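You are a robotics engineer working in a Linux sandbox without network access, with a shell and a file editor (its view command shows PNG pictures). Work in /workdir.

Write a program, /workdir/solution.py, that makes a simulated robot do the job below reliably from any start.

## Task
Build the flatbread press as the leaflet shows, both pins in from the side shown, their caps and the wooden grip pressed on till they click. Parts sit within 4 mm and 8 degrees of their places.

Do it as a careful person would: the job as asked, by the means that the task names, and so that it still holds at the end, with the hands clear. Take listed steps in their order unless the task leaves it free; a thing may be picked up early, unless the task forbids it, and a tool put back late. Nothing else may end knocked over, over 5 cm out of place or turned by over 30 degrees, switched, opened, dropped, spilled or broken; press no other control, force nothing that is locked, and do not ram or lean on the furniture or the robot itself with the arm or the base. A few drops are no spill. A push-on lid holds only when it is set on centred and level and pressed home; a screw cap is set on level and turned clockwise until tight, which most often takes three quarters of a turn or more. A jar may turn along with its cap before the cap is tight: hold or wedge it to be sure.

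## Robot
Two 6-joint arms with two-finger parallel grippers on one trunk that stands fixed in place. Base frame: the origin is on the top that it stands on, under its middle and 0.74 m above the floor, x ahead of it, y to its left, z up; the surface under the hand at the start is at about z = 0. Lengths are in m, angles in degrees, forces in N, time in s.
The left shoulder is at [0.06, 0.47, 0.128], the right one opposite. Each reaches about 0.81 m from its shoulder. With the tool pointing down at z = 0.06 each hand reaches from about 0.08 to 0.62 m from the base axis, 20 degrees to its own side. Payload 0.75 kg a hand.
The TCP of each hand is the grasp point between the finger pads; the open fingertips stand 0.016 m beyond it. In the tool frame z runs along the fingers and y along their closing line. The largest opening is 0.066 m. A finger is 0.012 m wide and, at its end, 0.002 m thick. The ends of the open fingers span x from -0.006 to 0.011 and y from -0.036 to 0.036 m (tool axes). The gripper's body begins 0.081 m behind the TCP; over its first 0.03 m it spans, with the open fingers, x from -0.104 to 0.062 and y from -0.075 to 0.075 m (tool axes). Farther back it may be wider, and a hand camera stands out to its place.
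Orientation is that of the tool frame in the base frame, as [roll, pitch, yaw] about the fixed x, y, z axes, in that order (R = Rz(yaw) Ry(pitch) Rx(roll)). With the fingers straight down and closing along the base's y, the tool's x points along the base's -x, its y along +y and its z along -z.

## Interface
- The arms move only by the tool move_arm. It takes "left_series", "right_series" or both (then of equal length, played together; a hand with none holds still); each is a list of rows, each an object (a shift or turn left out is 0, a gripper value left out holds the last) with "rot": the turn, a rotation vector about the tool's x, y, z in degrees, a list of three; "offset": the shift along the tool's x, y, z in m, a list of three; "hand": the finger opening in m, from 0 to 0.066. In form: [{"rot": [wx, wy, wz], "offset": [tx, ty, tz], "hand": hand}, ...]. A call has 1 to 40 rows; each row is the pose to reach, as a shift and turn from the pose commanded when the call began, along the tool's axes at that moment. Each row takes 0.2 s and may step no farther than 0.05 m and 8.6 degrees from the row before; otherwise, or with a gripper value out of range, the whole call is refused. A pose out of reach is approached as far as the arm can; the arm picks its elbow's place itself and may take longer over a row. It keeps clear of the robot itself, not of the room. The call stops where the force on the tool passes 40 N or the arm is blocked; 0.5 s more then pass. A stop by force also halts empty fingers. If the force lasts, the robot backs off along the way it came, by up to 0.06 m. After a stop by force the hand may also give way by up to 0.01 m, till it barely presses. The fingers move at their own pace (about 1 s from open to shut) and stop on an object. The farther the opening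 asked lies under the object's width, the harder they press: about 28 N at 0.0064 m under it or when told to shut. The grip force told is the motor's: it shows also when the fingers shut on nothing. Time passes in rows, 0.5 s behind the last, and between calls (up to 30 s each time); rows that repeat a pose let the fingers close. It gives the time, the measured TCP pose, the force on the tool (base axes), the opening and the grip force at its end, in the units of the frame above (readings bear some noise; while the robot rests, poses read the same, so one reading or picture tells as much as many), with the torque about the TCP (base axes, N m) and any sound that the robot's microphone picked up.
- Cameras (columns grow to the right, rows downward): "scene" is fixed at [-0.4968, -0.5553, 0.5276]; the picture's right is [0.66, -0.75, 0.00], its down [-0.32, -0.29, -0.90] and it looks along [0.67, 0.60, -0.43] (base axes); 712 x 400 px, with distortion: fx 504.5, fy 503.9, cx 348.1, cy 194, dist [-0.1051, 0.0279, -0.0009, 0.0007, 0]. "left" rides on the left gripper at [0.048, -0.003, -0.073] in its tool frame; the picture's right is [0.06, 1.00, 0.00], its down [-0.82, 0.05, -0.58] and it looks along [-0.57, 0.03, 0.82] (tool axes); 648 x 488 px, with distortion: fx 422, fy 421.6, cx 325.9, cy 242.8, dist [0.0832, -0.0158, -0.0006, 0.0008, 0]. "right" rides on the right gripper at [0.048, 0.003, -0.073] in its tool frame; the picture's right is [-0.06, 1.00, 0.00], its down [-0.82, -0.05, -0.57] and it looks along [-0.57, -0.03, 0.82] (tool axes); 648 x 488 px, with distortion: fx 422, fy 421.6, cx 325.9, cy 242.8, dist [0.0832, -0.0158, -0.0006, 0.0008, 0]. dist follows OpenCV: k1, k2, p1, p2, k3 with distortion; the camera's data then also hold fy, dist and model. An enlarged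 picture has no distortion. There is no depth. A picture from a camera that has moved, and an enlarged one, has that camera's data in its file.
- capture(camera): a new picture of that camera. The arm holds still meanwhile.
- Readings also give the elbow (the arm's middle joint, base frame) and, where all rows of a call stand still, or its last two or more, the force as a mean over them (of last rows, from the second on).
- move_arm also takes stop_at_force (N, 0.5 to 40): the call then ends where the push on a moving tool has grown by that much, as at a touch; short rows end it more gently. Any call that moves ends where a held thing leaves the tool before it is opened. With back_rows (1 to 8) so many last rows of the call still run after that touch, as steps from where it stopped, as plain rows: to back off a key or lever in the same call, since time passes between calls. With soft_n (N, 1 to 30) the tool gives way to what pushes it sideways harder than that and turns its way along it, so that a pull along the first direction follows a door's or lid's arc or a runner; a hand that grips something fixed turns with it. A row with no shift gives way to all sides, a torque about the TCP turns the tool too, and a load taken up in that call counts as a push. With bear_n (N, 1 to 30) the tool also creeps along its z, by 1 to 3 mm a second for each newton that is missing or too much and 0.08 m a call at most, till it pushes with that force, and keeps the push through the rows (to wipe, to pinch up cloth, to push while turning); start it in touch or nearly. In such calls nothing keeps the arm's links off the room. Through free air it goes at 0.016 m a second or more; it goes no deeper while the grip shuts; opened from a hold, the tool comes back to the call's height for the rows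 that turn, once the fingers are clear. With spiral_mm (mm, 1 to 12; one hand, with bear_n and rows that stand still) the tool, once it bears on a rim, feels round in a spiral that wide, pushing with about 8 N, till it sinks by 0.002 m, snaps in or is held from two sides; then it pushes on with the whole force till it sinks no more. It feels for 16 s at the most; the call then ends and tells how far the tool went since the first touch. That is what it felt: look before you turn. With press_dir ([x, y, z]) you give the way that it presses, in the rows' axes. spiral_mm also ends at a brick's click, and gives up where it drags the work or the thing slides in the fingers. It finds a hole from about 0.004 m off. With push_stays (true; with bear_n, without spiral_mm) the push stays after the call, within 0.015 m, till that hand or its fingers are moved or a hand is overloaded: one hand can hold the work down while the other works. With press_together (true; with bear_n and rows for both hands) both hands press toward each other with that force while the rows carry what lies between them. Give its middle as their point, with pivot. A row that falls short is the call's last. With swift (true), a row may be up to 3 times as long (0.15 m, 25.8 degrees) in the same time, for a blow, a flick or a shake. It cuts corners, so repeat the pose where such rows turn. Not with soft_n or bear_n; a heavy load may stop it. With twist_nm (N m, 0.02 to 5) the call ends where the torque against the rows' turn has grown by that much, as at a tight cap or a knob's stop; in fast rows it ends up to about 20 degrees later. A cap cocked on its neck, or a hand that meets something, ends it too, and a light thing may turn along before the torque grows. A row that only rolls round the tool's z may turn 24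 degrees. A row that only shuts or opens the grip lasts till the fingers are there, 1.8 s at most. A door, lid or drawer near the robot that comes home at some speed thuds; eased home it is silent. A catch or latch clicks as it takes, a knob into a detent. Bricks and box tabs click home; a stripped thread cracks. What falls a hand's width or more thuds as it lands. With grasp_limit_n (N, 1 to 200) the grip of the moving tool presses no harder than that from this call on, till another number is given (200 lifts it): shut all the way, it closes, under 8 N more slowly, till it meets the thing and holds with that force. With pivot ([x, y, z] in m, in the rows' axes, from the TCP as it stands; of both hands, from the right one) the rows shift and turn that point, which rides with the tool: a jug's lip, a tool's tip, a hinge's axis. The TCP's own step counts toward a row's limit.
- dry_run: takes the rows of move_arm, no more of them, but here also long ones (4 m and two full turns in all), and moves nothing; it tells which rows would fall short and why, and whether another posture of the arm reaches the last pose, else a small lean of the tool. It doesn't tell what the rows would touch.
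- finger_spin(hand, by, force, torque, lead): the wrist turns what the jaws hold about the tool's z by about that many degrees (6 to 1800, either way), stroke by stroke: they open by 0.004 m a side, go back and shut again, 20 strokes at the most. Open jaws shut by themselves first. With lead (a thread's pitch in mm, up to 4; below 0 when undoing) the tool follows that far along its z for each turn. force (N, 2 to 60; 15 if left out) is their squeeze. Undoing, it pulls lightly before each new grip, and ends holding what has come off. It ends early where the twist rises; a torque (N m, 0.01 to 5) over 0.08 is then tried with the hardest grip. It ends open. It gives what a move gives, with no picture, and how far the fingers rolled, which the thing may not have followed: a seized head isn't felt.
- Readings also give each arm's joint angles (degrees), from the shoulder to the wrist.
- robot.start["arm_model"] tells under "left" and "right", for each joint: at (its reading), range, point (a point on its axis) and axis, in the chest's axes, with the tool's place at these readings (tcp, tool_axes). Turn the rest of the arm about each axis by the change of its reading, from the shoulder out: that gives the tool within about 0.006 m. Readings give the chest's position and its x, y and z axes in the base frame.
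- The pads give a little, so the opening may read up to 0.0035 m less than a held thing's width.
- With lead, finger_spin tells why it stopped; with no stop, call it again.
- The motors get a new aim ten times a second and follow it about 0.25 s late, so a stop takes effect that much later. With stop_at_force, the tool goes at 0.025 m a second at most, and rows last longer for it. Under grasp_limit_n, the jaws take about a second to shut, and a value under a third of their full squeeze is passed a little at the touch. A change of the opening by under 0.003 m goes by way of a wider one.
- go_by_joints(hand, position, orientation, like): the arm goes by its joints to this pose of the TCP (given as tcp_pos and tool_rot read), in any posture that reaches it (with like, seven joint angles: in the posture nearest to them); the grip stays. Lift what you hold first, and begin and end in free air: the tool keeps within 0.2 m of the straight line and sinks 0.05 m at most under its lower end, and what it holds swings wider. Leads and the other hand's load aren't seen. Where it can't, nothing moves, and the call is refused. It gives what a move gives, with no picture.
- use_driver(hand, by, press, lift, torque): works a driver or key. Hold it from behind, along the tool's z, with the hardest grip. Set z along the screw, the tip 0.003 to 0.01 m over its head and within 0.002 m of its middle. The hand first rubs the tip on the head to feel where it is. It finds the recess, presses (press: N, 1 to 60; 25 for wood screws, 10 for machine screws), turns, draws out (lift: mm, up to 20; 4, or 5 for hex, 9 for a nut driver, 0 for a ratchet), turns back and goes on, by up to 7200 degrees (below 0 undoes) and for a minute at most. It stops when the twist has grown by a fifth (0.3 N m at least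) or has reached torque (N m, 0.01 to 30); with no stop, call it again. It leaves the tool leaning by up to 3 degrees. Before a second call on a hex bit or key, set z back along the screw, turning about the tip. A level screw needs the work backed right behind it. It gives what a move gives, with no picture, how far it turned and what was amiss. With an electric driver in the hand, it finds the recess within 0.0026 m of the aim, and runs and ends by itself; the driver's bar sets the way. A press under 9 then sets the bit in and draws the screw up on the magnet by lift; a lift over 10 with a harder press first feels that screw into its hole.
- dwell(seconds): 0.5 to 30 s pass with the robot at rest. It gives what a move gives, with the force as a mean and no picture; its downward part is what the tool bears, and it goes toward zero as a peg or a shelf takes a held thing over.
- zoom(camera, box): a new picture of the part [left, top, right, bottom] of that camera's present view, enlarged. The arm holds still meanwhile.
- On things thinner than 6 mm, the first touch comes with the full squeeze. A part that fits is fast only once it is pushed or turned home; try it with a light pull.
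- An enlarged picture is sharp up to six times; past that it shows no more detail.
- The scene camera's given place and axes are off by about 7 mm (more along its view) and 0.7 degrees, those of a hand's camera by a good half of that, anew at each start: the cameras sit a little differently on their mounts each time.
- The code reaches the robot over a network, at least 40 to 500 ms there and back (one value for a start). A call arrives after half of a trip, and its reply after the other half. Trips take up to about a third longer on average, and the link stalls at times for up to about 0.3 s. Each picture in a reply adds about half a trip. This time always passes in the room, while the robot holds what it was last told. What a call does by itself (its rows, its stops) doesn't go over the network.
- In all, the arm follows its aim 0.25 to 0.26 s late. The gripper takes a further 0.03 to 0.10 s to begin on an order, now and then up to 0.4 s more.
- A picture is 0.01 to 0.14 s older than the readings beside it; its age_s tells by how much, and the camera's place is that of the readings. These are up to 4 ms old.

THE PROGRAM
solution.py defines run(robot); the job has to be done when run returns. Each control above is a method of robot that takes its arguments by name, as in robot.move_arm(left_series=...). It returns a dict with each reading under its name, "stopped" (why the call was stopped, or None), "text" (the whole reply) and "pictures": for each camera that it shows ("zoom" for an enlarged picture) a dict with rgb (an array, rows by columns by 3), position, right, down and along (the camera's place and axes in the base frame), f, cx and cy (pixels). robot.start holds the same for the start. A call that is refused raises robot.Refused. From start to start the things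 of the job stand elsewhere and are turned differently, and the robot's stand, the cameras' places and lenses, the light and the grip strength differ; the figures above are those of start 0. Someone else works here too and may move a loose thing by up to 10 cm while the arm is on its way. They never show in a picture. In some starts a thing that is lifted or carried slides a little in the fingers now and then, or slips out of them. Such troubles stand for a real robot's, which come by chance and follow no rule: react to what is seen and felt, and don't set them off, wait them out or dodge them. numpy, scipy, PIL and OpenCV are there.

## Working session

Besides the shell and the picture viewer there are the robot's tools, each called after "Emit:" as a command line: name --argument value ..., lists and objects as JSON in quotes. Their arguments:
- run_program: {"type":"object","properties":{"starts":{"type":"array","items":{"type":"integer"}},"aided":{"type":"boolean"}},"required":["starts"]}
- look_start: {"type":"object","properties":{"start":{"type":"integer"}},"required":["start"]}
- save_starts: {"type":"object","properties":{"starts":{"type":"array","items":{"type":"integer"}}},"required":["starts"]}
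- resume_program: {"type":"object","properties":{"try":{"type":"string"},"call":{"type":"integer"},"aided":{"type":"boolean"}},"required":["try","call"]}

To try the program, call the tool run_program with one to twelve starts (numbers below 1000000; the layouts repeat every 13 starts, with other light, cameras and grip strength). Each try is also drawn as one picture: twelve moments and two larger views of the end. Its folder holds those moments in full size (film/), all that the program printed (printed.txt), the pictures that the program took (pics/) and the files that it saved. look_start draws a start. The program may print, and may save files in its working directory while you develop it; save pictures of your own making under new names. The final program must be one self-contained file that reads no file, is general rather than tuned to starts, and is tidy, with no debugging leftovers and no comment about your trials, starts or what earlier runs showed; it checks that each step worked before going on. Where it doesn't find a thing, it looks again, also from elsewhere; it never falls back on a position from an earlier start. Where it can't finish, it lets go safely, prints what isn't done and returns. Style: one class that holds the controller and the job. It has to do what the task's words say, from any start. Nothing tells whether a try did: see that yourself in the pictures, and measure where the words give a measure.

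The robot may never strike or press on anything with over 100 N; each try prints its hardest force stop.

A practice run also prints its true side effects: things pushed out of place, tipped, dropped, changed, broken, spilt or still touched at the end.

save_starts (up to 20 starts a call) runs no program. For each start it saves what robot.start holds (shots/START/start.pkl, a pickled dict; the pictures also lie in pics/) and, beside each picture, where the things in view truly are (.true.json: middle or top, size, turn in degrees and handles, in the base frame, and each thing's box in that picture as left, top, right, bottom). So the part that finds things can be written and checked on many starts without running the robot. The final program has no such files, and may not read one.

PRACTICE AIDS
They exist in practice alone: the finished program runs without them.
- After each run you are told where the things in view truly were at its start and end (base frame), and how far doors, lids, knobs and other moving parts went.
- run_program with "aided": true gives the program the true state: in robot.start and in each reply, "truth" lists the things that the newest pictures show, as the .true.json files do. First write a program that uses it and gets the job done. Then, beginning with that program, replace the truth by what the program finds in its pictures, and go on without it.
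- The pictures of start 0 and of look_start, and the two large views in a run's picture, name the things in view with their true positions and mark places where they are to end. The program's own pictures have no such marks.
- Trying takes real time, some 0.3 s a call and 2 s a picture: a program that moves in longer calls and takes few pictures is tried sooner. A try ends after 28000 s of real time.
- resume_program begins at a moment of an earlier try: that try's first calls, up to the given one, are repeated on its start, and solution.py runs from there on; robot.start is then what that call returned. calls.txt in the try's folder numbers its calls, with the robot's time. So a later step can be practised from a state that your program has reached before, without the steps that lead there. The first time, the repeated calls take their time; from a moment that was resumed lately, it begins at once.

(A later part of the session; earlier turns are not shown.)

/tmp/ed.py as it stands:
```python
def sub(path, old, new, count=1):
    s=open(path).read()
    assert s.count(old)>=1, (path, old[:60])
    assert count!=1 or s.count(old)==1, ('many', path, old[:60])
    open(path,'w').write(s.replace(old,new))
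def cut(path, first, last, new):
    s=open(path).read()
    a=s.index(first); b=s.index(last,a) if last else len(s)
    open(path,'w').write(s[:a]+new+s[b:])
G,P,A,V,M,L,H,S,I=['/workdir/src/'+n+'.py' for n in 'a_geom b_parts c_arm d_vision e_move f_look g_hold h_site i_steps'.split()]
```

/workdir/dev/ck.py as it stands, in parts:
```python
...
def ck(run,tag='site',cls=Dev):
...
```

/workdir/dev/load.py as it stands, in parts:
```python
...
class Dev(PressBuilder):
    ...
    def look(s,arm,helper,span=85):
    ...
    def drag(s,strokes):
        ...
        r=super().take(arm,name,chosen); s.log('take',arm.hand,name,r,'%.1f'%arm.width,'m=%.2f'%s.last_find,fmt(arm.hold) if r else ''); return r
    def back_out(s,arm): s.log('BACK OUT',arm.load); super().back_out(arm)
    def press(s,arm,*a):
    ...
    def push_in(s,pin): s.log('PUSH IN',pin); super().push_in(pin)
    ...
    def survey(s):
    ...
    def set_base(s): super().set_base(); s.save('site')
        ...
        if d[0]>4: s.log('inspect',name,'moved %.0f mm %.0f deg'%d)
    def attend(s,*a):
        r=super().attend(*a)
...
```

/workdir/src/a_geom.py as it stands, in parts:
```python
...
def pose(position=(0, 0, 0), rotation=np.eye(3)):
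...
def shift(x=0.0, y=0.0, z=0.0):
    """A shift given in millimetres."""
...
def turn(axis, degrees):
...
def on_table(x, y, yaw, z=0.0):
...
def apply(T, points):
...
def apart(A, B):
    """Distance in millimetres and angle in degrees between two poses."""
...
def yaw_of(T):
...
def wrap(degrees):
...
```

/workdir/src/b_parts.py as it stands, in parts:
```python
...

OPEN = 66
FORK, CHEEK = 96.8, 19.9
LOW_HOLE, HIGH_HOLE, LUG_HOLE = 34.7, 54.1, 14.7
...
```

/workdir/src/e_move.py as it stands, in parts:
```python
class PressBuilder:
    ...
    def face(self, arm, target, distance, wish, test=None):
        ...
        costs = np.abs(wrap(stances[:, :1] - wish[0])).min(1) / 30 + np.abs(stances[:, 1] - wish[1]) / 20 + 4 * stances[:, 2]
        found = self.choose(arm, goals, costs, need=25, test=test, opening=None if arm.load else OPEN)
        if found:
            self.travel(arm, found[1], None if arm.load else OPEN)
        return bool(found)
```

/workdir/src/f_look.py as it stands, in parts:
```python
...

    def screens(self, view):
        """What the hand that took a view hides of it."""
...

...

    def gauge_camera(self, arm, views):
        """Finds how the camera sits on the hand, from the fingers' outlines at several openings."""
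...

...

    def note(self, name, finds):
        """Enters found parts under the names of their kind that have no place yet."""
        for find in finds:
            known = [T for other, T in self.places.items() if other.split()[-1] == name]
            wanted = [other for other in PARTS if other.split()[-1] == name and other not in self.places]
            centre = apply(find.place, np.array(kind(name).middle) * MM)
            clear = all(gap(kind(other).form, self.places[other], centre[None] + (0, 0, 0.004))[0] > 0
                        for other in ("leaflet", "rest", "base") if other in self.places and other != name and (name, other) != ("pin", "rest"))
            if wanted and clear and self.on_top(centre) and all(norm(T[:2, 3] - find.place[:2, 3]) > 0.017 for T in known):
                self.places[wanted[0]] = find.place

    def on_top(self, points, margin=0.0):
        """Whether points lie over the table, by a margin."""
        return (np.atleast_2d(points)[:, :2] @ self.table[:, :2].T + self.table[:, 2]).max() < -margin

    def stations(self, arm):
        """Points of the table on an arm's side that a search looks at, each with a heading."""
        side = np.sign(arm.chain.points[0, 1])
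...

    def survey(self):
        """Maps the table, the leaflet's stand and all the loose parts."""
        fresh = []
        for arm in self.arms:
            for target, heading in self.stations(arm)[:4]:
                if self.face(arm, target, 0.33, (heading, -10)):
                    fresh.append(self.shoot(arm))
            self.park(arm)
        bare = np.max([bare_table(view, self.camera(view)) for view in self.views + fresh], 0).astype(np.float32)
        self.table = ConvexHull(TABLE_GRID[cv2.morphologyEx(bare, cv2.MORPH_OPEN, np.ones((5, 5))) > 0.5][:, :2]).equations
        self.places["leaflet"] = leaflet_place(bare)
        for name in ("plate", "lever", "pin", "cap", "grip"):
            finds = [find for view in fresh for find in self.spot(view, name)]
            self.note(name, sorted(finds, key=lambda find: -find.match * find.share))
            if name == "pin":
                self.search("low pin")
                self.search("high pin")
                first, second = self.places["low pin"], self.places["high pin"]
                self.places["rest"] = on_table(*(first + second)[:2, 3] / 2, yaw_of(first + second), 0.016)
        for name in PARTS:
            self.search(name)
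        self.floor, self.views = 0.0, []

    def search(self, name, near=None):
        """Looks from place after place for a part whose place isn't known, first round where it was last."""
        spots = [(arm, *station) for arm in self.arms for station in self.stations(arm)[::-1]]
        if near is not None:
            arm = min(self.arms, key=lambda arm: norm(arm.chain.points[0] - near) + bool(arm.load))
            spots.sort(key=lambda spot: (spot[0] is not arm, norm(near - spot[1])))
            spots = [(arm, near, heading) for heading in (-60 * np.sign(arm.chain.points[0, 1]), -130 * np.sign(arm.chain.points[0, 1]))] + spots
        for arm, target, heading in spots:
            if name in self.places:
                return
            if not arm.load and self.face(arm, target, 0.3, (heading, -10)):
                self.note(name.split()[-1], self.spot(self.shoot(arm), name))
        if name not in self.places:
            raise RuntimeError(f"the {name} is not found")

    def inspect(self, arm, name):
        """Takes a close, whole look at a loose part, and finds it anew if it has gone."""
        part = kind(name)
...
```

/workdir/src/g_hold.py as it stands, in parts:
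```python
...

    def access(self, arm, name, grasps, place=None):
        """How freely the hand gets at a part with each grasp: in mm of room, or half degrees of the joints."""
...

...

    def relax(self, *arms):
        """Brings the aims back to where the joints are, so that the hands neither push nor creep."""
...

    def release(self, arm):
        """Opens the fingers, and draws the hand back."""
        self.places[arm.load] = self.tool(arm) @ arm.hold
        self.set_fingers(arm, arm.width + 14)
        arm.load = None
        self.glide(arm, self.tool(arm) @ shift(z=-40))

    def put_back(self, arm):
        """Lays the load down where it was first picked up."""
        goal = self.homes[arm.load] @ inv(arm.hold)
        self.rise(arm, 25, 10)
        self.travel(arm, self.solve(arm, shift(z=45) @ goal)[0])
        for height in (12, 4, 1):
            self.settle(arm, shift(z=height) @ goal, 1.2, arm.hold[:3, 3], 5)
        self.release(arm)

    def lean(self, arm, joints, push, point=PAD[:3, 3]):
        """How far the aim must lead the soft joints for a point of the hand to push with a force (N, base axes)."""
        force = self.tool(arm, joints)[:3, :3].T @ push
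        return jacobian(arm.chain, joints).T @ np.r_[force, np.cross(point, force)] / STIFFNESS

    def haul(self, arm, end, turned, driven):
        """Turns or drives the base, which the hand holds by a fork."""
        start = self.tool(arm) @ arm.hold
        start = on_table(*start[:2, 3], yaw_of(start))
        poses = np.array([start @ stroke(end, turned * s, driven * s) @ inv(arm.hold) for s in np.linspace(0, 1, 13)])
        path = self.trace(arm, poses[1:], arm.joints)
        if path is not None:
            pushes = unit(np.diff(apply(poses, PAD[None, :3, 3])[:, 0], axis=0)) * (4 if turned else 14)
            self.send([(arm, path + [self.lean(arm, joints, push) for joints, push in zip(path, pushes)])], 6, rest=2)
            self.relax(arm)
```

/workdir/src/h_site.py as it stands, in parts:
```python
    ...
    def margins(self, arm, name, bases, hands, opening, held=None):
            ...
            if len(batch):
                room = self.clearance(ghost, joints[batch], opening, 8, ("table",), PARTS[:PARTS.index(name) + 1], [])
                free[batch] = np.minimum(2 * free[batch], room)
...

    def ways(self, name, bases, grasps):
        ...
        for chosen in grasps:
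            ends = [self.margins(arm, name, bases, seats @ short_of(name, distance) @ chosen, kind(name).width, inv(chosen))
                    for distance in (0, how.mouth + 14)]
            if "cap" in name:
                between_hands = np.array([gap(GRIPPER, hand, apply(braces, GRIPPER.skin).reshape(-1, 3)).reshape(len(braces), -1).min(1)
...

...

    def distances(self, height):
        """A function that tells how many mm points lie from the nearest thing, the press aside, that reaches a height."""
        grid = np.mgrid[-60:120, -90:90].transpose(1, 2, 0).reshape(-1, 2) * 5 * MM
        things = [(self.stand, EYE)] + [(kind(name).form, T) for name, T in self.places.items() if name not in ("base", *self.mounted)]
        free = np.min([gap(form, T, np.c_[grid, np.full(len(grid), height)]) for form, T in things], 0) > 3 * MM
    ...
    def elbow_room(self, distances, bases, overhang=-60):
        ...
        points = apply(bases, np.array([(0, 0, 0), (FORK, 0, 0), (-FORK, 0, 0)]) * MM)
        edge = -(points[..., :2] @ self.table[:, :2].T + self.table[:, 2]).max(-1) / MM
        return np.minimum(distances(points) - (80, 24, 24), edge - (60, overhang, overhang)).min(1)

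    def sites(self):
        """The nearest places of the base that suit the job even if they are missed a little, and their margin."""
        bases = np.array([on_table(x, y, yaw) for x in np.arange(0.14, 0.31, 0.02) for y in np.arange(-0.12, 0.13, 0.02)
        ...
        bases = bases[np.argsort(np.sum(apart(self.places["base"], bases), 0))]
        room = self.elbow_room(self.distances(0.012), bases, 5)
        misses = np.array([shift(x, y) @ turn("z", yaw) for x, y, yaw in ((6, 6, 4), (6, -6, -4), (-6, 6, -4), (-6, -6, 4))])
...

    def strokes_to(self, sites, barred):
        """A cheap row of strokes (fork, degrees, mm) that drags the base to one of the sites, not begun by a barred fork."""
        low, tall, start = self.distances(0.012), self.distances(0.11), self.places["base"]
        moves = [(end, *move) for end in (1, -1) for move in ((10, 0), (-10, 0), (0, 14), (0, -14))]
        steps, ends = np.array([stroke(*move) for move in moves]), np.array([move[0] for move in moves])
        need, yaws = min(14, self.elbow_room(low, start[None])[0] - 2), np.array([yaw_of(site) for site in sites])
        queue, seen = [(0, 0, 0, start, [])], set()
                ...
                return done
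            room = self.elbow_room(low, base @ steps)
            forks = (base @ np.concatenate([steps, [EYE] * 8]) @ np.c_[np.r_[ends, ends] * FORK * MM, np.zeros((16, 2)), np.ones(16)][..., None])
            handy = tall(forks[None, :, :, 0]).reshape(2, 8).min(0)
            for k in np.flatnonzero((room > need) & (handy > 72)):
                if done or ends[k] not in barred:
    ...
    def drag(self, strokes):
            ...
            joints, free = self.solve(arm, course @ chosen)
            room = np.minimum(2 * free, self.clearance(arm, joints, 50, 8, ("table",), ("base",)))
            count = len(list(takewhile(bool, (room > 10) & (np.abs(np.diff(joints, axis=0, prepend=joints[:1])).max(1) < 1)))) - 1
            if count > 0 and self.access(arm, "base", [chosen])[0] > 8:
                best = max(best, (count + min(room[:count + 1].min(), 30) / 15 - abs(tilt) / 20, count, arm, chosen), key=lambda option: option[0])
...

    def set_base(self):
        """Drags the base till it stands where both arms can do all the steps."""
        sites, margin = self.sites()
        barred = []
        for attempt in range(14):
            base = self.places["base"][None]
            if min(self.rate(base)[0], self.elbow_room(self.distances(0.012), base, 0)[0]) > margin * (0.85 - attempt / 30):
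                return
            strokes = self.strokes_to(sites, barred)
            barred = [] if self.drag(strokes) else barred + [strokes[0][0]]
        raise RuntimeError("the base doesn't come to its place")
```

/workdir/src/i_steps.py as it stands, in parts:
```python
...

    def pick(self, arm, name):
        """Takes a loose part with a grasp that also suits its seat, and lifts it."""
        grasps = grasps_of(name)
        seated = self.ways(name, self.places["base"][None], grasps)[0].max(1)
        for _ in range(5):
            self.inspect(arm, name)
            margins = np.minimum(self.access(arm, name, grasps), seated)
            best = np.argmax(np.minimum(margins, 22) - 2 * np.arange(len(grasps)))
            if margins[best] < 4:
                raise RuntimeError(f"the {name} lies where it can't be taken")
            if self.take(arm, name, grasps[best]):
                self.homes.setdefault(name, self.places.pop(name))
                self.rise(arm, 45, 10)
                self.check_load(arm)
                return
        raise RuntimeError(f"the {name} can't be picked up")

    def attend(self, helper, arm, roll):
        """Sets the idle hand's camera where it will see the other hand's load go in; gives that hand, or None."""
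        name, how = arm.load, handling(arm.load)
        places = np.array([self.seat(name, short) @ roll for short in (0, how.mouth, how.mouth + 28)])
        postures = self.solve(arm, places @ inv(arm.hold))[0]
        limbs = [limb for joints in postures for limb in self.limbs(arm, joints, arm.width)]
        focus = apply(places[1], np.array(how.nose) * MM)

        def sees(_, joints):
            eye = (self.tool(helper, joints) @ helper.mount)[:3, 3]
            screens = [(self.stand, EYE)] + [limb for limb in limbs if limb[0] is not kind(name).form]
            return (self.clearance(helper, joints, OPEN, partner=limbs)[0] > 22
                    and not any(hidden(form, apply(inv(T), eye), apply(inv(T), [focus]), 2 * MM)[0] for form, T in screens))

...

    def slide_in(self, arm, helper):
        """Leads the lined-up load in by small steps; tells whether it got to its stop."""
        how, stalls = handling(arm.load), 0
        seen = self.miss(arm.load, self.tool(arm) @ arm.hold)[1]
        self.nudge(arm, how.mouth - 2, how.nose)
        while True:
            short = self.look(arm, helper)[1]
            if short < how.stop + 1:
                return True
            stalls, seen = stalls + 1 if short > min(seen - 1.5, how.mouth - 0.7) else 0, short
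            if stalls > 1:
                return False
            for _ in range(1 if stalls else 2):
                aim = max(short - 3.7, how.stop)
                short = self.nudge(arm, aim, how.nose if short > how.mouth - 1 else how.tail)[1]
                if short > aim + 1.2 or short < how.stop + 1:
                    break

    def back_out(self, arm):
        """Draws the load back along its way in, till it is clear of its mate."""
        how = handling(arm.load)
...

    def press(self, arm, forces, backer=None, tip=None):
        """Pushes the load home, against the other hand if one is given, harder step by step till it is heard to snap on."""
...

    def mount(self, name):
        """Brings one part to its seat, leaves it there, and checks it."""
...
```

```bash
cd /workdir; cat > /tmp/e1.py <<'EOF'
exec(open('/tmp/ed.py').read())
sub(M,'''        found = self.choose(arm, goals, costs, need=25, test=test, opening=None if arm.load else OPEN)
        if found:
            self.travel(arm, found[1], None if arm.load else OPEN)
        return bool(found)
''','''        posture = self.choose(arm, goals, costs, need=25, test=test, opening=OPEN)
        if posture is not None:
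            self.travel(arm, posture, OPEN)
        return posture is not None
''')
cut(L,'    def screens(self, view):','    def gauge_camera(','''    def figure(self, name):
        """The shape that is looked for: the base with all that is mounted on it, and the rest with its pins."""
        return press_shape(tuple(self.mounted)) if name == "base" and self.mounted else FULL_REST if name == "rest" else kind(name).form

    def hunt(self, view, name, place, turns, radius, loose=spread(1, 0.25), least=0.3, about=None):
        """Seeks a thing near a place in a view, turned about a point of it by any of the angles and shifted by up to a radius in mm.

        Gives the share of its outline that is in sight and that matches, and its pose as seen from the hand and in the room.
        """
        part, form, tool, best = kind(name), self.figure(name), self.tool(view.arm, view.joints), None
        about = np.array(part.middle) * MM if about is None else about
        scale = view.focal[0] * MM / max(apply(inv(tool @ view.mount) @ place, about)[2], 0.05)
        grain = max(1 / scale, np.clip(part.size / 80, 0.7, 2.5))
        maps, fingers = edge_maps(view, grain * scale), finger_shape(round(view.width))
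        view.bodies, screens = [(name, form, None), (view.rig, fingers, 1.5 * MM)], [(fingers, inv(view.mount), 1.5 * MM)]
        ties = [(view.rig, None, tool, loose)]
        tipped = (1, 1, 5, 1, 12, 1) if "pin" in name and name in self.strayed else 1
        for reach in (radius, 4 * grain):
            camera, centre, scored = tool @ view.mount, apply(place, about), []
            for angle in turns:
                guess = pose(centre) @ turn("z", angle) @ pose(-centre) @ place
                edge = outline(form, view, inv(camera) @ guess, screens, 100)
                if edge.share > least:
                    slide, score = best_slide(maps, grain * scale, [edge], reach * scale)
                    moved = onto_level(view, camera, project(view, apply(inv(camera), centre)) + slide, centre[2])[0][0]
                    scored.append((score * edge.share ** 0.3, pose(moved - centre) @ guess))
            starts = []
            for angle in (0, 160, 9, 9):
                starts += [guess for _, guess in sorted(scored, key=lambda entry: -entry[0])
                           if all(apart(guess, other)[1] > angle for other in starts)][:1]
            for guess in starts:
                fit = fit_poses({view.rig: camera @ inv(view.mount), name: guess}, [view],
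                                ties + [(name, None, guess, lying(guess) * tipped)], np.array([4, 2.5, 1.5, 0.8]) * grain)
                seen = inv(fit.poses[view.rig]) @ fit.poses[name]
                share = outline(form, view, inv(view.mount) @ seen, screens).share
                find = Bag(match=match(fit, view, name), share=share, worth=match(fit, view, name) * share ** 0.2,
                           seen=seen, place=self.tool(view.arm, view.joints) @ seen, eye=self.camera(view)[:3, 3])
                if best is None or find.worth > best.worth:
                    best, tool, place = find, fit.poses[view.rig], fit.poses[name]
            if best is None or best.match < 0.35:
                break
        return best

    def seek(self, view, name, place, radius, loose=spread(1, 0.25)):
        """A good find of a thing near a place, however it is turned and, if it has strayed, however it lies; or None."""
        part = kind(name)
        starts = [on_table(*place[:2, 3], yaw_of(place)) @ rest for rest in part.rests] if name in self.strayed else [place]
        finds = [self.hunt(view, name, start, range(0, 360, 4 if part.size > 80 else 10), radius, loose) for start in starts]
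        return max((find for find in finds if find and find.match > part.match and find.share > 0.55),
                   key=lambda find: find.worth, default=None)

    def spot(self, view, name, loose=spread(1, 0.25)):
        """All the finds of a kind of thing in a view, wherever they are, the best first."""
        part = kind(name)
        spots = patches(view, self.camera(view), part)
        if name == "base" and self.mounted:
            spots += patches(view, self.camera(view), kind("plate"))
        finds = [self.seek(view, name, on_table(x, y, 0) @ shift(-part.middle[0]) @ part.rests[0], 6 + part.size / 6, loose)
                 for x, y, _ in spots]
        return sorted(filter(None, finds), key=lambda find: -find.worth)

''')
cut(L,'    def note(self, name, finds):','    def stations(','''    def note(self, name, finds):
        """Takes the first of the finds that no known thing accounts for or stands before as a thing's place."""
        apart_from = self.mounted if name == "base" else ["rest"] if "pin" in name else []
        things = [(self.stand, EYE)] + [(kind(other).form, T) for other, T in self.places.items() if other not in apart_from]
        alike = [T for other, T in self.places.items() if kind(other) is kind(name)]
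        for find in finds:
            top = apply(shift(z=4) @ find.place, np.array([kind(name).middle]) * MM)
            if (self.inland(top)[0] > 0 and all(norm(T[:2, 3] - find.place[:2, 3]) > 17 * MM for T in alike)
                    and not any(hidden(form, apply(inv(T), find.eye), apply(inv(T), top))[0] for form, T in things)):
                self.places[name] = find.place
                return

    def inland(self, points):
        """How many mm points lie within the table's edge."""
        return -(points[..., :2] @ self.table[:, :2].T + self.table[:, 2]).max(-1) / MM

''')
cut(L,'    def survey(self):',None,'''    def survey(self):
        """Maps the table and the leaflet's stand, and notes the things that it sees on the way."""
        fresh = []
        for arm in self.arms:
            for target, heading in self.stations(arm)[:4]:
                if self.face(arm, target, 0.33, (heading, -10)):
                    fresh.append(self.shoot(arm))
            self.park(arm)
        bare = np.max([bare_table(view, self.camera(view)) for view in self.views + fresh], 0).astype(np.float32)
        self.table = ConvexHull(TABLE_GRID[cv2.morphologyEx(bare, cv2.MORPH_OPEN, np.ones((5, 5))) > 0.5][:, :2]).equations
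        self.places["leaflet"], self.views = leaflet_place(bare), []
        for names in (["rest"], ["plate"], ["lever"], ["low cap", "high cap"], ["grip"]):
            finds = sorted((find for view in fresh for find in self.spot(view, names[0])), key=lambda find: -find.match * find.share)
            for name in names:
                self.note(name, finds)

    def search(self, name):
        """Looks from place after place for a thing whose place isn't known, first round where it was last."""
        spots = [(arm, *station) for arm in self.arms for station in self.stations(arm)[::-1]]
        if name in self.strayed:
            near = self.strayed[name]
            arm = min(self.arms, key=lambda arm: norm(arm.chain.points[0] - near))
            spots.sort(key=lambda spot: (spot[0] is not arm, norm(near - spot[1])))
            spots = [(arm, near, heading * np.sign(arm.chain.points[0, 1])) for heading in (-60, -130, 20)] + spots
        for arm, target, heading in spots:
            if name not in self.places and not arm.load and self.face(arm, target, 0.3, (heading + 11 * self.mishaps, -10)):
                self.note(name, self.spot(self.shoot(arm), name))
        if name not in self.places:
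            raise RuntimeError(f"the {name} is not found")

    def find_parts(self):
        """Makes sure that each part has a known place; of the pins, the one that is easier to get at is used first."""
        self.search("rest")
        if self.floor:
            foot = self.worker("low pin").chain.points[0]
            grooves = sorted((self.places["rest"] @ groove for groove in GROOVES), key=lambda T: norm(T[:3, 3] - foot))
            self.places["high pin"], self.places["low pin"] = grooves
        for name in PARTS:
            self.search(name)
        self.floor = 0.0

    def inspect(self, arm, name):
        """Takes a close, whole look at a part, and finds it anew if it has gone."""
        part = kind(name)
        lens = make_view(self.robot.start["pictures"][arm.hand], arm.hand, arm.mount)
        for attempt in range(6):
            place = self.places[name]
            centre = apply(place, np.array(part.middle) * MM)

            def whole(joints):
                camera = inv(self.tool(arm, joints) @ arm.mount)
                screens = [(finger_shape(OPEN), inv(arm.mount), 4 * MM), (self.stand, camera, 0)]
                return outline(part.form, lens, camera @ place, screens, 80).share > (0.97 if attempt < 3 else 0.8)

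            across = 90 if part.size > 100 else 0
            heading = min((yaw_of(place) + across + flip + 25 * (attempt % 3) * (-1) ** attempt for flip in (0, 180)),
                          key=lambda h: abs(wrap(h + 70 * np.sign(arm.chain.points[0, 1]))))
            if not self.face(arm, centre, 0.16 + part.size * 0.45 * MM, (heading, 5), whole):
                continue
            view = self.shoot(arm, centre, part.size + 55)
            find = self.seek(view, name, place, 14 + part.size / 8)
            if find is None:
                self.strayed[name] = centre * (1, 1, 0)
                del self.places[name]
                self.search(name)
                continue
            self.places[name] = find.place
            if name == "base":
                self.places.update({other: find.place @ SEATS[other] for other in self.mounted})
            if name.split()[-1] in ("cap", "grip"):
                bored = shows_bore(view, find.seen, np.max(part.form.skin[:, 0]) / MM)
                if bored is None:
                    continue
                if (bored > 4) != ((inv(find.seen) @ view.mount)[0, 3] > 0):
                    self.places[name] = find.place @ turn("z", 180)
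            if find.share > 0.78:
                return
        raise RuntimeError(f"the {name} can't be made out")
''')
cut(H,'    def access(self','    def relax(','''    def access(self, arm, name, grasps, place):
        """How freely the empty hand gets at a part with each grasp: in mm of room, or half degrees of the joints."""
        hands = np.concatenate([place @ grasps, place @ grasps @ BACK])
        joints, free = self.solve(arm, hands)
        skip = (name, "base", *self.mounted) if name in ("base", *self.mounted) else (name,)
        room = self.clearance(Bag(**{**vars(arm), "load": None}), joints, kind(name).width + SPARE, 6, skip, [])
        off_foot = norm(apply(hands, [(0, 0, -0.1)])[:, 0] - arm.chain.points[0] + (0, 0, 0.03), axis=1) / MM - 158
        return np.min([2 * free, room, np.maximum(off_foot, 5)], 0).reshape(2, -1).min(0)

    def best_grasp(self, arm, name, grasps, costs, limits):
        """Of grasps with their costs and the margins that they leave later on, the best that the arm can do and its spin; or None."""
        spins = handling(name).spins
        options = np.array([turn("x", spin) @ chosen for chosen in grasps for spin in spins])
        margins = np.minimum(self.access(arm, name, options, self.places[name]), np.repeat(limits, len(spins)))
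        for k in np.argsort(np.add.outer(costs, np.minimum(np.abs(spins), 25) / 5).ravel() - np.minimum(margins, 22)):
            hand = self.places[name] @ options[k]
            nearer_foot = pose(unit((arm.chain.points[0] - hand[:3, 3]) * (1, 1, 0)) * 4 * MM) @ hand
            if margins[k] > 4 and self.allowed(arm, self.solve(arm, [hand @ BACK, nearer_foot])[0]):
                return options[k], turn("x", spins[k % len(spins)])
        return None

    def take(self, arm, name, chosen):
        """Closes the fingers on a part that stands or lies still; tells whether it was there and is held."""
        part, pads = kind(name), apply(chosen, PAD[:3, 3])
        self.reach(arm, self.places[name] @ chosen @ BACK, OPEN)
        self.settle(arm, self.places[name] @ chosen @ BACK, 3)
        view = self.shoot(arm, apply(self.places[name], pads), min(part.size + 30, 130))
        find = self.hunt(view, name, self.places[name], (-6, -3, 0, 3, 6), 9, least=0.1, about=pads)
        if not find or find.match < part.match:
            return False
        self.places[name], hand, arm.opening = find.place, find.place @ chosen, part.width + SPARE
        self.settle(arm, hand @ shift(z=-26), 1.5)
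        if self.glide(arm, hand @ shift(z=-3), 6, rest=2):
            self.settle(arm, hand, 0.8, tries=4)
        if apart(self.tool(arm), hand)[0] < 5:
            hold = inv(self.tool(arm)) @ find.place
            self.set_fingers(arm, 0)
            if abs(arm.width - part.width + 1) < 3.5:
                arm.load, arm.hold = name, shift(y=-apply(hold, pads)[1] / MM) @ hold
                return True
            self.set_fingers(arm, part.width + SPARE)
        self.glide(arm, self.tool(arm) @ BACK)
        return False

''')
cut(H,'    def release(self','    def lean(','''    def release(self, arm):
        """Opens the fingers, and draws the hand back."""
        self.places[arm.load] = self.tool(arm) @ arm.hold
        self.set_fingers(arm, arm.width + SPARE + 1)
        arm.load = None
        self.glide(arm, self.tool(arm) @ BACK)

    def free_spots(self, name, near):
        """Places on the bare table where a part would lie well apart from all else, the nearest first."""
        spots = np.array([on_table(x, y, yaw) for x in np.arange(0.06, 0.36, 0.03) for y in np.arange(-0.33, 0.34, 0.03)
                          for yaw in range(0, 360, 30)]) @ kind(name).rests[0]
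        skins = apply(spots, kind(name).form.skin)
        spots = spots[np.minimum(self.distances(0.012)(skins), self.inland(skins)).min(1) > 30]
        distance, angle = apart(near, spots)
        return list(spots[np.argsort(distance + angle / 3)])

    def put_down(self, arm):
        """Lays the load down where it was picked up, or else on a free spot from which it is easily taken."""
        name, home = arm.load, [self.homes[arm.load]] if arm.load in self.homes else []
        self.rise(arm, 25, 10)
        for spot in home + self.free_spots(name, self.tool(arm) @ arm.hold):
            goal, easy = spot @ inv(arm.hold), home and spot is home[0]
            if self.access(arm, name, inv(arm.hold)[None], spot)[0] > (2 if easy else 10) and (
                    easy or self.access(arm, name, grasps_of(name), spot).max() > 18):
                self.reach(arm, shift(z=45) @ goal)
                for height in (12, 4, 1):
                    self.settle(arm, shift(z=height) @ goal, 1.2, arm.hold[:3, 3], 5)
                self.check_load(arm)
                self.release(arm)
                self.strayed[name] = apply(spot, np.array(kind(name).middle) * MM) * (1, 1, 0)
                return
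        raise RuntimeError(f"there is no room to lay the {name} down")

''')
sub(H,'''        path = self.trace(arm, poses[1:], arm.joints)
        if path is not None:
''','''        path = self.trace(arm, poses[1:])
        if len(path):
''')
sub(P,'''OPEN = 66
''','''OPEN, SPARE = 66, 13    # the fingers' widest opening, and how much wider than a part they come down on it
''')
EOF
cat > /tmp/e2.py <<'EOF'
exec(open('/tmp/ed.py').read())
sub(S,'room = self.clearance(ghost, joints[batch], opening, 8, ("table",), PARTS[:PARTS.index(name) + 1], [])','room = self.clearance(ghost, joints[batch], opening, 8, PARTS[:PARTS.index(name) + 1], [])')
sub(S,'''            ends = [self.margins(arm, name, bases, seats @ short_of(name, distance) @ chosen, kind(name).width, inv(chosen))
                    for distance in (0, how.mouth + 14)]
''','''            ends = [self.margins(arm, name, bases, seats @ hand, kind(name).width, inv(chosen))
                    for hand in (chosen, short_of(name, how.mouth + 24) @ chosen, chosen @ BACK)]
''')
sub(S,'''    def distances(self, height):
        """A function that tells how many mm points lie from the nearest thing, the press aside, that reaches a height."""''','''    def distances(self, height, skip=()):
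        """A function that tells how many mm points lie from the nearest thing that reaches a height."""''')
sub(S,'if name not in ("base", *self.mounted)]','if name not in skip]')
sub(S,'''        edge = -(points[..., :2] @ self.table[:, :2].T + self.table[:, 2]).max(-1) / MM
        return np.minimum(distances(points) - (80, 24, 24), edge - (60, overhang, overhang)).min(1)
''','''        return np.minimum(distances(points) - (80, 24, 24), self.inland(points) - (60, overhang, overhang)).min(1)
''')
sub(S,'''    def sites(self):
''','''    def sites(self, low):
''')
sub(S,'room = self.elbow_room(self.distances(0.012), bases, 5)','room = self.elbow_room(low, bases, 5)')
sub(S,'''    def strokes_to(self, sites, barred):''','''    def strokes_to(self, sites, low, tall, barred):''')
sub(S,'''        low, tall, start = self.distances(0.012), self.distances(0.11), self.places["base"]
        moves = [(end, *move) for end in (1, -1) for move in ((10, 0), (-10, 0), (0, 14), (0, -14))]
        steps, ends = np.array([stroke(*move) for move in moves]), np.array([move[0] for move in moves])
''','''        start, forks = self.places["base"], (-1,) if "low pin" in self.mounted else (1, -1)
        moves = [(end, *move) for end in forks for move in ((10, 0), (-10, 0), (0, 14), (0, -14))]
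        steps, ends = np.array([stroke(*move) for move in moves]), np.array([move[0] for move in moves])
        held = np.array([[apply(T, (end * FORK * MM, 0, 0)) for end, T in zip(ends, poses)] for poses in (steps, [EYE] * len(steps))])
''')
sub(S,'''            room = self.elbow_room(low, base @ steps)
            forks = (base @ np.concatenate([steps, [EYE] * 8]) @ np.c_[np.r_[ends, ends] * FORK * MM, np.zeros((16, 2)), np.ones(16)][..., None])
            handy = tall(forks[None, :, :, 0]).reshape(2, 8).min(0)
''','''            room, handy = self.elbow_room(low, base @ steps), tall(apply(base, held)).min(0)
''')
sub(S,'self.clearance(arm, joints, 50, 8, ("table",), ("base",)))','self.clearance(arm, joints, 50, 8, ("base", *self.mounted)))')
sub(S,'self.access(arm, "base", [chosen])[0] > 8','self.access(arm, "base", chosen[None], course[0])[0] > 8')
cut(S,'    def set_base(self):',None,'''    def set_base(self):
        """Drags the base till it stands where both arms can do all the steps that are left; with parts on it, only if it must."""
        low, tall = (self.distances(height, ("base", *self.mounted)) for height in (0.012, 0.11))
        sites, margin, barred = None, 22, []
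        for attempt in range(14):
            base = self.places["base"][None]
            rating = min(self.rate(base)[0], self.elbow_room(low, base, 0)[0])
            if "lever" in self.mounted or rating > (5 if self.mounted else margin * (0.85 - attempt / 30)):
                return
            if sites is None:
                sites, margin = self.sites(low)
            else:
                strokes = self.strokes_to(sites, low, tall, barred)
                barred = [] if self.drag(strokes) else barred + [strokes[0][0]]
        raise RuntimeError("the base doesn't come to its place")
''')
cut(I,'    def pick(self','    def attend(','''    def pick(self, arm, name):
        """Lifts a part with a grasp that also suits its seat; one that lies awkwardly is first laid down elsewhere."""
        suited = grasps_of(name)
        seated = self.ways(name, self.places["base"][None], suited)[0].max(1)
        if seated.max() <= 4:
            raise RuntimeError(f"the press stands where the {name} can't be mounted")
        others = np.array([grasp(handling(name).pads, heading, tilt) for tilt in (0, 20, -20, 45, -45) for heading in (0, 180)])
        for _ in range(6):
            self.inspect(arm, name)
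            direct = self.best_grasp(arm, name, suited, 2 * np.arange(len(suited)), seated)
            choice = direct or self.best_grasp(arm, name, others, np.arange(len(others)), np.full(len(others), 22))
            if choice is None:
                raise RuntimeError(f"the {name} lies where it can't be taken")
            chosen, spin = choice
            if self.take(arm, name, chosen):
                arm.hold, place = arm.hold @ spin, self.places.pop(name) @ spin
                self.strayed.pop(name, None)
                if name in self.mounted:
                    self.mounted.remove(name)
                    self.askew = False
                elif direct:
                    self.homes.setdefault(name, place)
                self.rise(arm, 45, 10)
                self.check_load(arm)
                if direct:
                    return
                self.put_down(arm)
        raise RuntimeError(f"the {name} can't be picked up")

''')
sub(I,'def sees(_, joints):','def sees(joints):')
sub(I,'how.mouth, how.mouth + 28)])','how.mouth, how.mouth + 24)])')
cut(I,'    def slide_in(self','    def back_out(','''    def slide_in(self, arm, helper):
        """Leads the lined-up load in by small steps; tells whether it got far enough."""
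        how, stalls = handling(arm.load), 0
        seen = self.miss(arm.load, self.tool(arm) @ arm.hold)[1]
        self.nudge(arm, how.mouth - 2, how.nose)
        for _ in range(24):
            short = self.look(arm, helper)[1]
            stalls, seen = stalls + 1 if short > min(seen - 1.5, how.mouth - 0.7) else 0, short
            if short < (how.enough if stalls else how.stop + 1) or self.snapped:
                return True
            if stalls > 2:
                break
            for _ in range(1 if stalls else 2):
                aim = max(short - 3.7, how.stop)
                short = self.nudge(arm, aim, how.nose if short > how.mouth - 1 else how.tail)[1]
                if short > aim + 1.2 or short < how.stop + 1:
                    break
        return False

''')
sub(I,'''    def press(self, arm, forces''','''    def push_in(self, pin):
        """Pushes a pin in that stands too far out for its cap."""
        arm = self.worker(pin)
        self.brace(arm, pin)
        self.glide(arm, pose(self.seat(pin)[:3, 0] * -0.02) @ self.tool(arm))
        self.watch(arm, self.places[pin][:3, 3], 110, None, [pin])
        self.park(arm)

    def press(self, arm, forces''')
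cut(I,'    def mount(self, name):',None,'''    def insert(self, arm, helper, roll):
        """Lines the load up and leads it in, backing out for a new try where it sticks."""
        name = arm.load
        self.reach(arm, self.seat(name, handling(name).mouth + 24) @ roll @ inv(arm.hold))
        for attempt in range(4):
            if self.line_up(arm, helper, roll) and self.slide_in(arm, helper):
                return
            between_cheeks = "pin" in name and 33 < self.miss(name, self.tool(arm) @ arm.hold)[1] < 46
            self.back_out(arm)
            if between_cheeks and attempt:
                self.askew = True
                break
        raise RuntimeError(f"the {name} doesn't go in")

    def mount(self, name):
        """Brings one part to its seat, leaves it there, and checks it."""
        arm, how, mate = self.worker(name), handling(name), MATES[name][0]
        idle, laid, self.snapped = self.other(arm), name in ("plate", "lever"), False
        arm.bias = idle.bias = EYE
        if "cap" in name and self.miss(mate, self.places[mate])[1] > 5:
            self.push_in(mate)
        self.pick(arm, name)
        margins = self.ways(name, self.places["base"][None], [inv(arm.hold)])[0, 0]
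        roll = turn("x", how.rolls[np.argmax(np.minimum(margins, 24) - np.abs(how.rolls) / 8)])
        helper = self.attend(idle, arm, roll)
        self.insert(arm, helper, roll)
        if laid:
            self.centre(arm, helper, how.stop, (0.8, 1.2, 9))
            self.nudge(arm, 0, how.nose)
            self.centre(arm, helper, 0, (0.55, 1.5, 9))
        elif "cap" in name:
            self.relax(arm)
            self.press(arm, (3, 6, 8, 10, 12, 14, 16, 18), idle, self.brace(idle, mate))
        elif name == "grip":
            self.press(arm, (1, 2, 3, 4, 5, 6, 8, 10, 12))
            self.straighten(arm, helper)
        self.check_load(arm)
        self.release(arm)
        self.mounted.append(name)
        self.judge(self.watch(arm, apply(self.seat(name), np.array(how.tail) * MM), 110, helper, [name]))
        self.askew = bool(laid and (np.abs(self.miss(name, self.places[name])[0]) > np.array((1, 3, 2)) + 0.15 * self.mishaps).any())
        self.park(arm)
        self.park(idle)
        if self.askew:
            raise RuntimeError(f"the {name}'s hole isn't in line with the fork's")

    # ------------------------------------------------------------ checking and setting right

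    def judge(self, counts):
        """Strikes the last part off the mounted ones if pictures show that it is gone; it holds all the earlier ones in."""
        name = self.mounted[-1]
        hits, total = counts[name]
        if total > 15 and hits < 0.3 * total:
            self.strayed[name], self.askew = self.places.pop(self.mounted.pop())[:3, 3] * (1, 1, 0), False
            raise RuntimeError(f"the {name} isn't in its seat")

    def review(self):
        """Looks at the press anew from end to end."""
        arm = self.worker("plate")
        self.inspect(arm, "base")
        arm.bias = self.other(arm).bias = EYE
        for end, names in ((-FORK, ("high cap", "high pin", "lever")), (FORK + 15, ("grip", "low cap", "low pin", "lever", "plate"))):
            names, focus = [name for name in names if name in self.mounted], apply(self.places["base"], (end * MM, 0, 0.05))
            if names and self.face(arm, focus, 0.2, (yaw_of(self.places["base"]) + np.array((0, 180)), -25)):
                counts = self.watch(arm, focus, 150, None, names)
                if self.mounted[-1] in names:
                    self.judge(counts)
        self.park(arm)

    def finish(self):
        """Checks the whole press, and swings its lever back to the middle if it has shifted."""
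        arm, grasps = self.worker("grip"), grasps_of("grip")
        for _ in range(3):
            self.review()
            if abs(self.swing()) < 2:
                return
            if self.take(arm, "grip", grasps[self.access(arm, "grip", grasps, self.places["grip"]).argmax()]):
                self.mounted.remove("grip")
                self.snapped = True
                self.straighten(arm, None)
                self.release(arm)
                self.mounted.append("grip")
            self.park(arm)

    def let_go(self):
        """Frees both hands without harm to the parts, and parks them."""
        for arm in sorted(self.arms, key=lambda arm: bool(arm.load)):
            self.check_load(arm)
            name = arm.load
            if name == "base" or name and self.snapped:
                self.release(arm)
                self.mounted += [name] * (name != "base")
            elif name:
                if norm(self.miss(name, self.tool(arm) @ arm.hold)[0]) < handling(name).mouth + 8:
                    self.back_out(arm)
                self.put_down(arm)
            elif self.clearance(arm, arm.joints)[0] < 15:
                self.glide(arm, self.tool(arm) @ BACK)
            self.park(arm)

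    def work(self):
        """Does all that is left of the job."""
        if self.table is None:
            self.calibrate()
            self.survey()
        self.find_parts()
        if self.mishaps:
            self.review()
        self.set_base()
        for name in PARTS[len(self.mounted) + 1 - self.askew:]:
            self.mount(name)
        self.finish()

    def tries(self, *steps):
        """Takes some steps, and tells whether they went without a mishap."""
        try:
            for step in steps:
                step()
        except (RuntimeError, np.linalg.LinAlgError, self.robot.Refused) as trouble:
            print(f"Trouble: {trouble}.")
            self.mishaps += 1
            return False
        return True

    def build(self):
        """Does the whole job; after a mishap it frees the hands, looks at everything anew and goes on from there."""
        if self.tries(self.work) or any(self.tries(self.let_go, self.work) for _ in range(10)):
            print("The press is built.")
        else:
            any(self.tries(self.let_go) for _ in range(3))
            print("Not done:", ", ".join(PARTS[len(self.mounted) + 1:]) or "the last check")
''')
EOF
python3 /tmp/e1.py && python3 /tmp/e2.py && python3 -c "
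exec(open('/workdir/dev/ck.py').read())
print('ok')"; python3 -m pyflakes --version 2>/dev/null; grep -n "on_top\|\.lost\|put_back\|\.fit\b" src/*.py
```

```text
ok
```

```bash
cd /workdir; ls; wc -l src/*.py dev/*.py; cat solution.py
```

```text
dev
old
pics
runs
shots
solution.py
src
start0
   173 src/a_geom.py
   210 src/b_parts.py
    95 src/c_arm.py
   265 src/d_vision.py
   278 src/e_move.py
   237 src/f_look.py
   159 src/g_hold.py
   141 src/h_site.py
   321 src/i_steps.py
    24 dev/a_dead.py
    26 dev/a_model.py
    13 dev/a_room.py
    12 dev/a_steps.py
    24 dev/a_true.py
    27 dev/basic.py
    21 dev/ck.py
    29 dev/dbg.py
    86 dev/dims.py
    17 dev/f_base.py
    33 dev/f_fing.py
    33 dev/f_rest.py
   128 dev/load.py
    13 dev/mont.py
    17 dev/offline.py
   121 dev/p1_geom.py
    40 dev/p2_arm.py
   179 dev/p3_vision.py
    53 dev/p4_parts.py
    32 dev/par.py
    34 dev/replay029.py
    25 dev/worlds.py
  2866 total
exec(open('/workdir/dev/load.py').read())
def run(robot):
    Dev(Rec(robot)).build()
```

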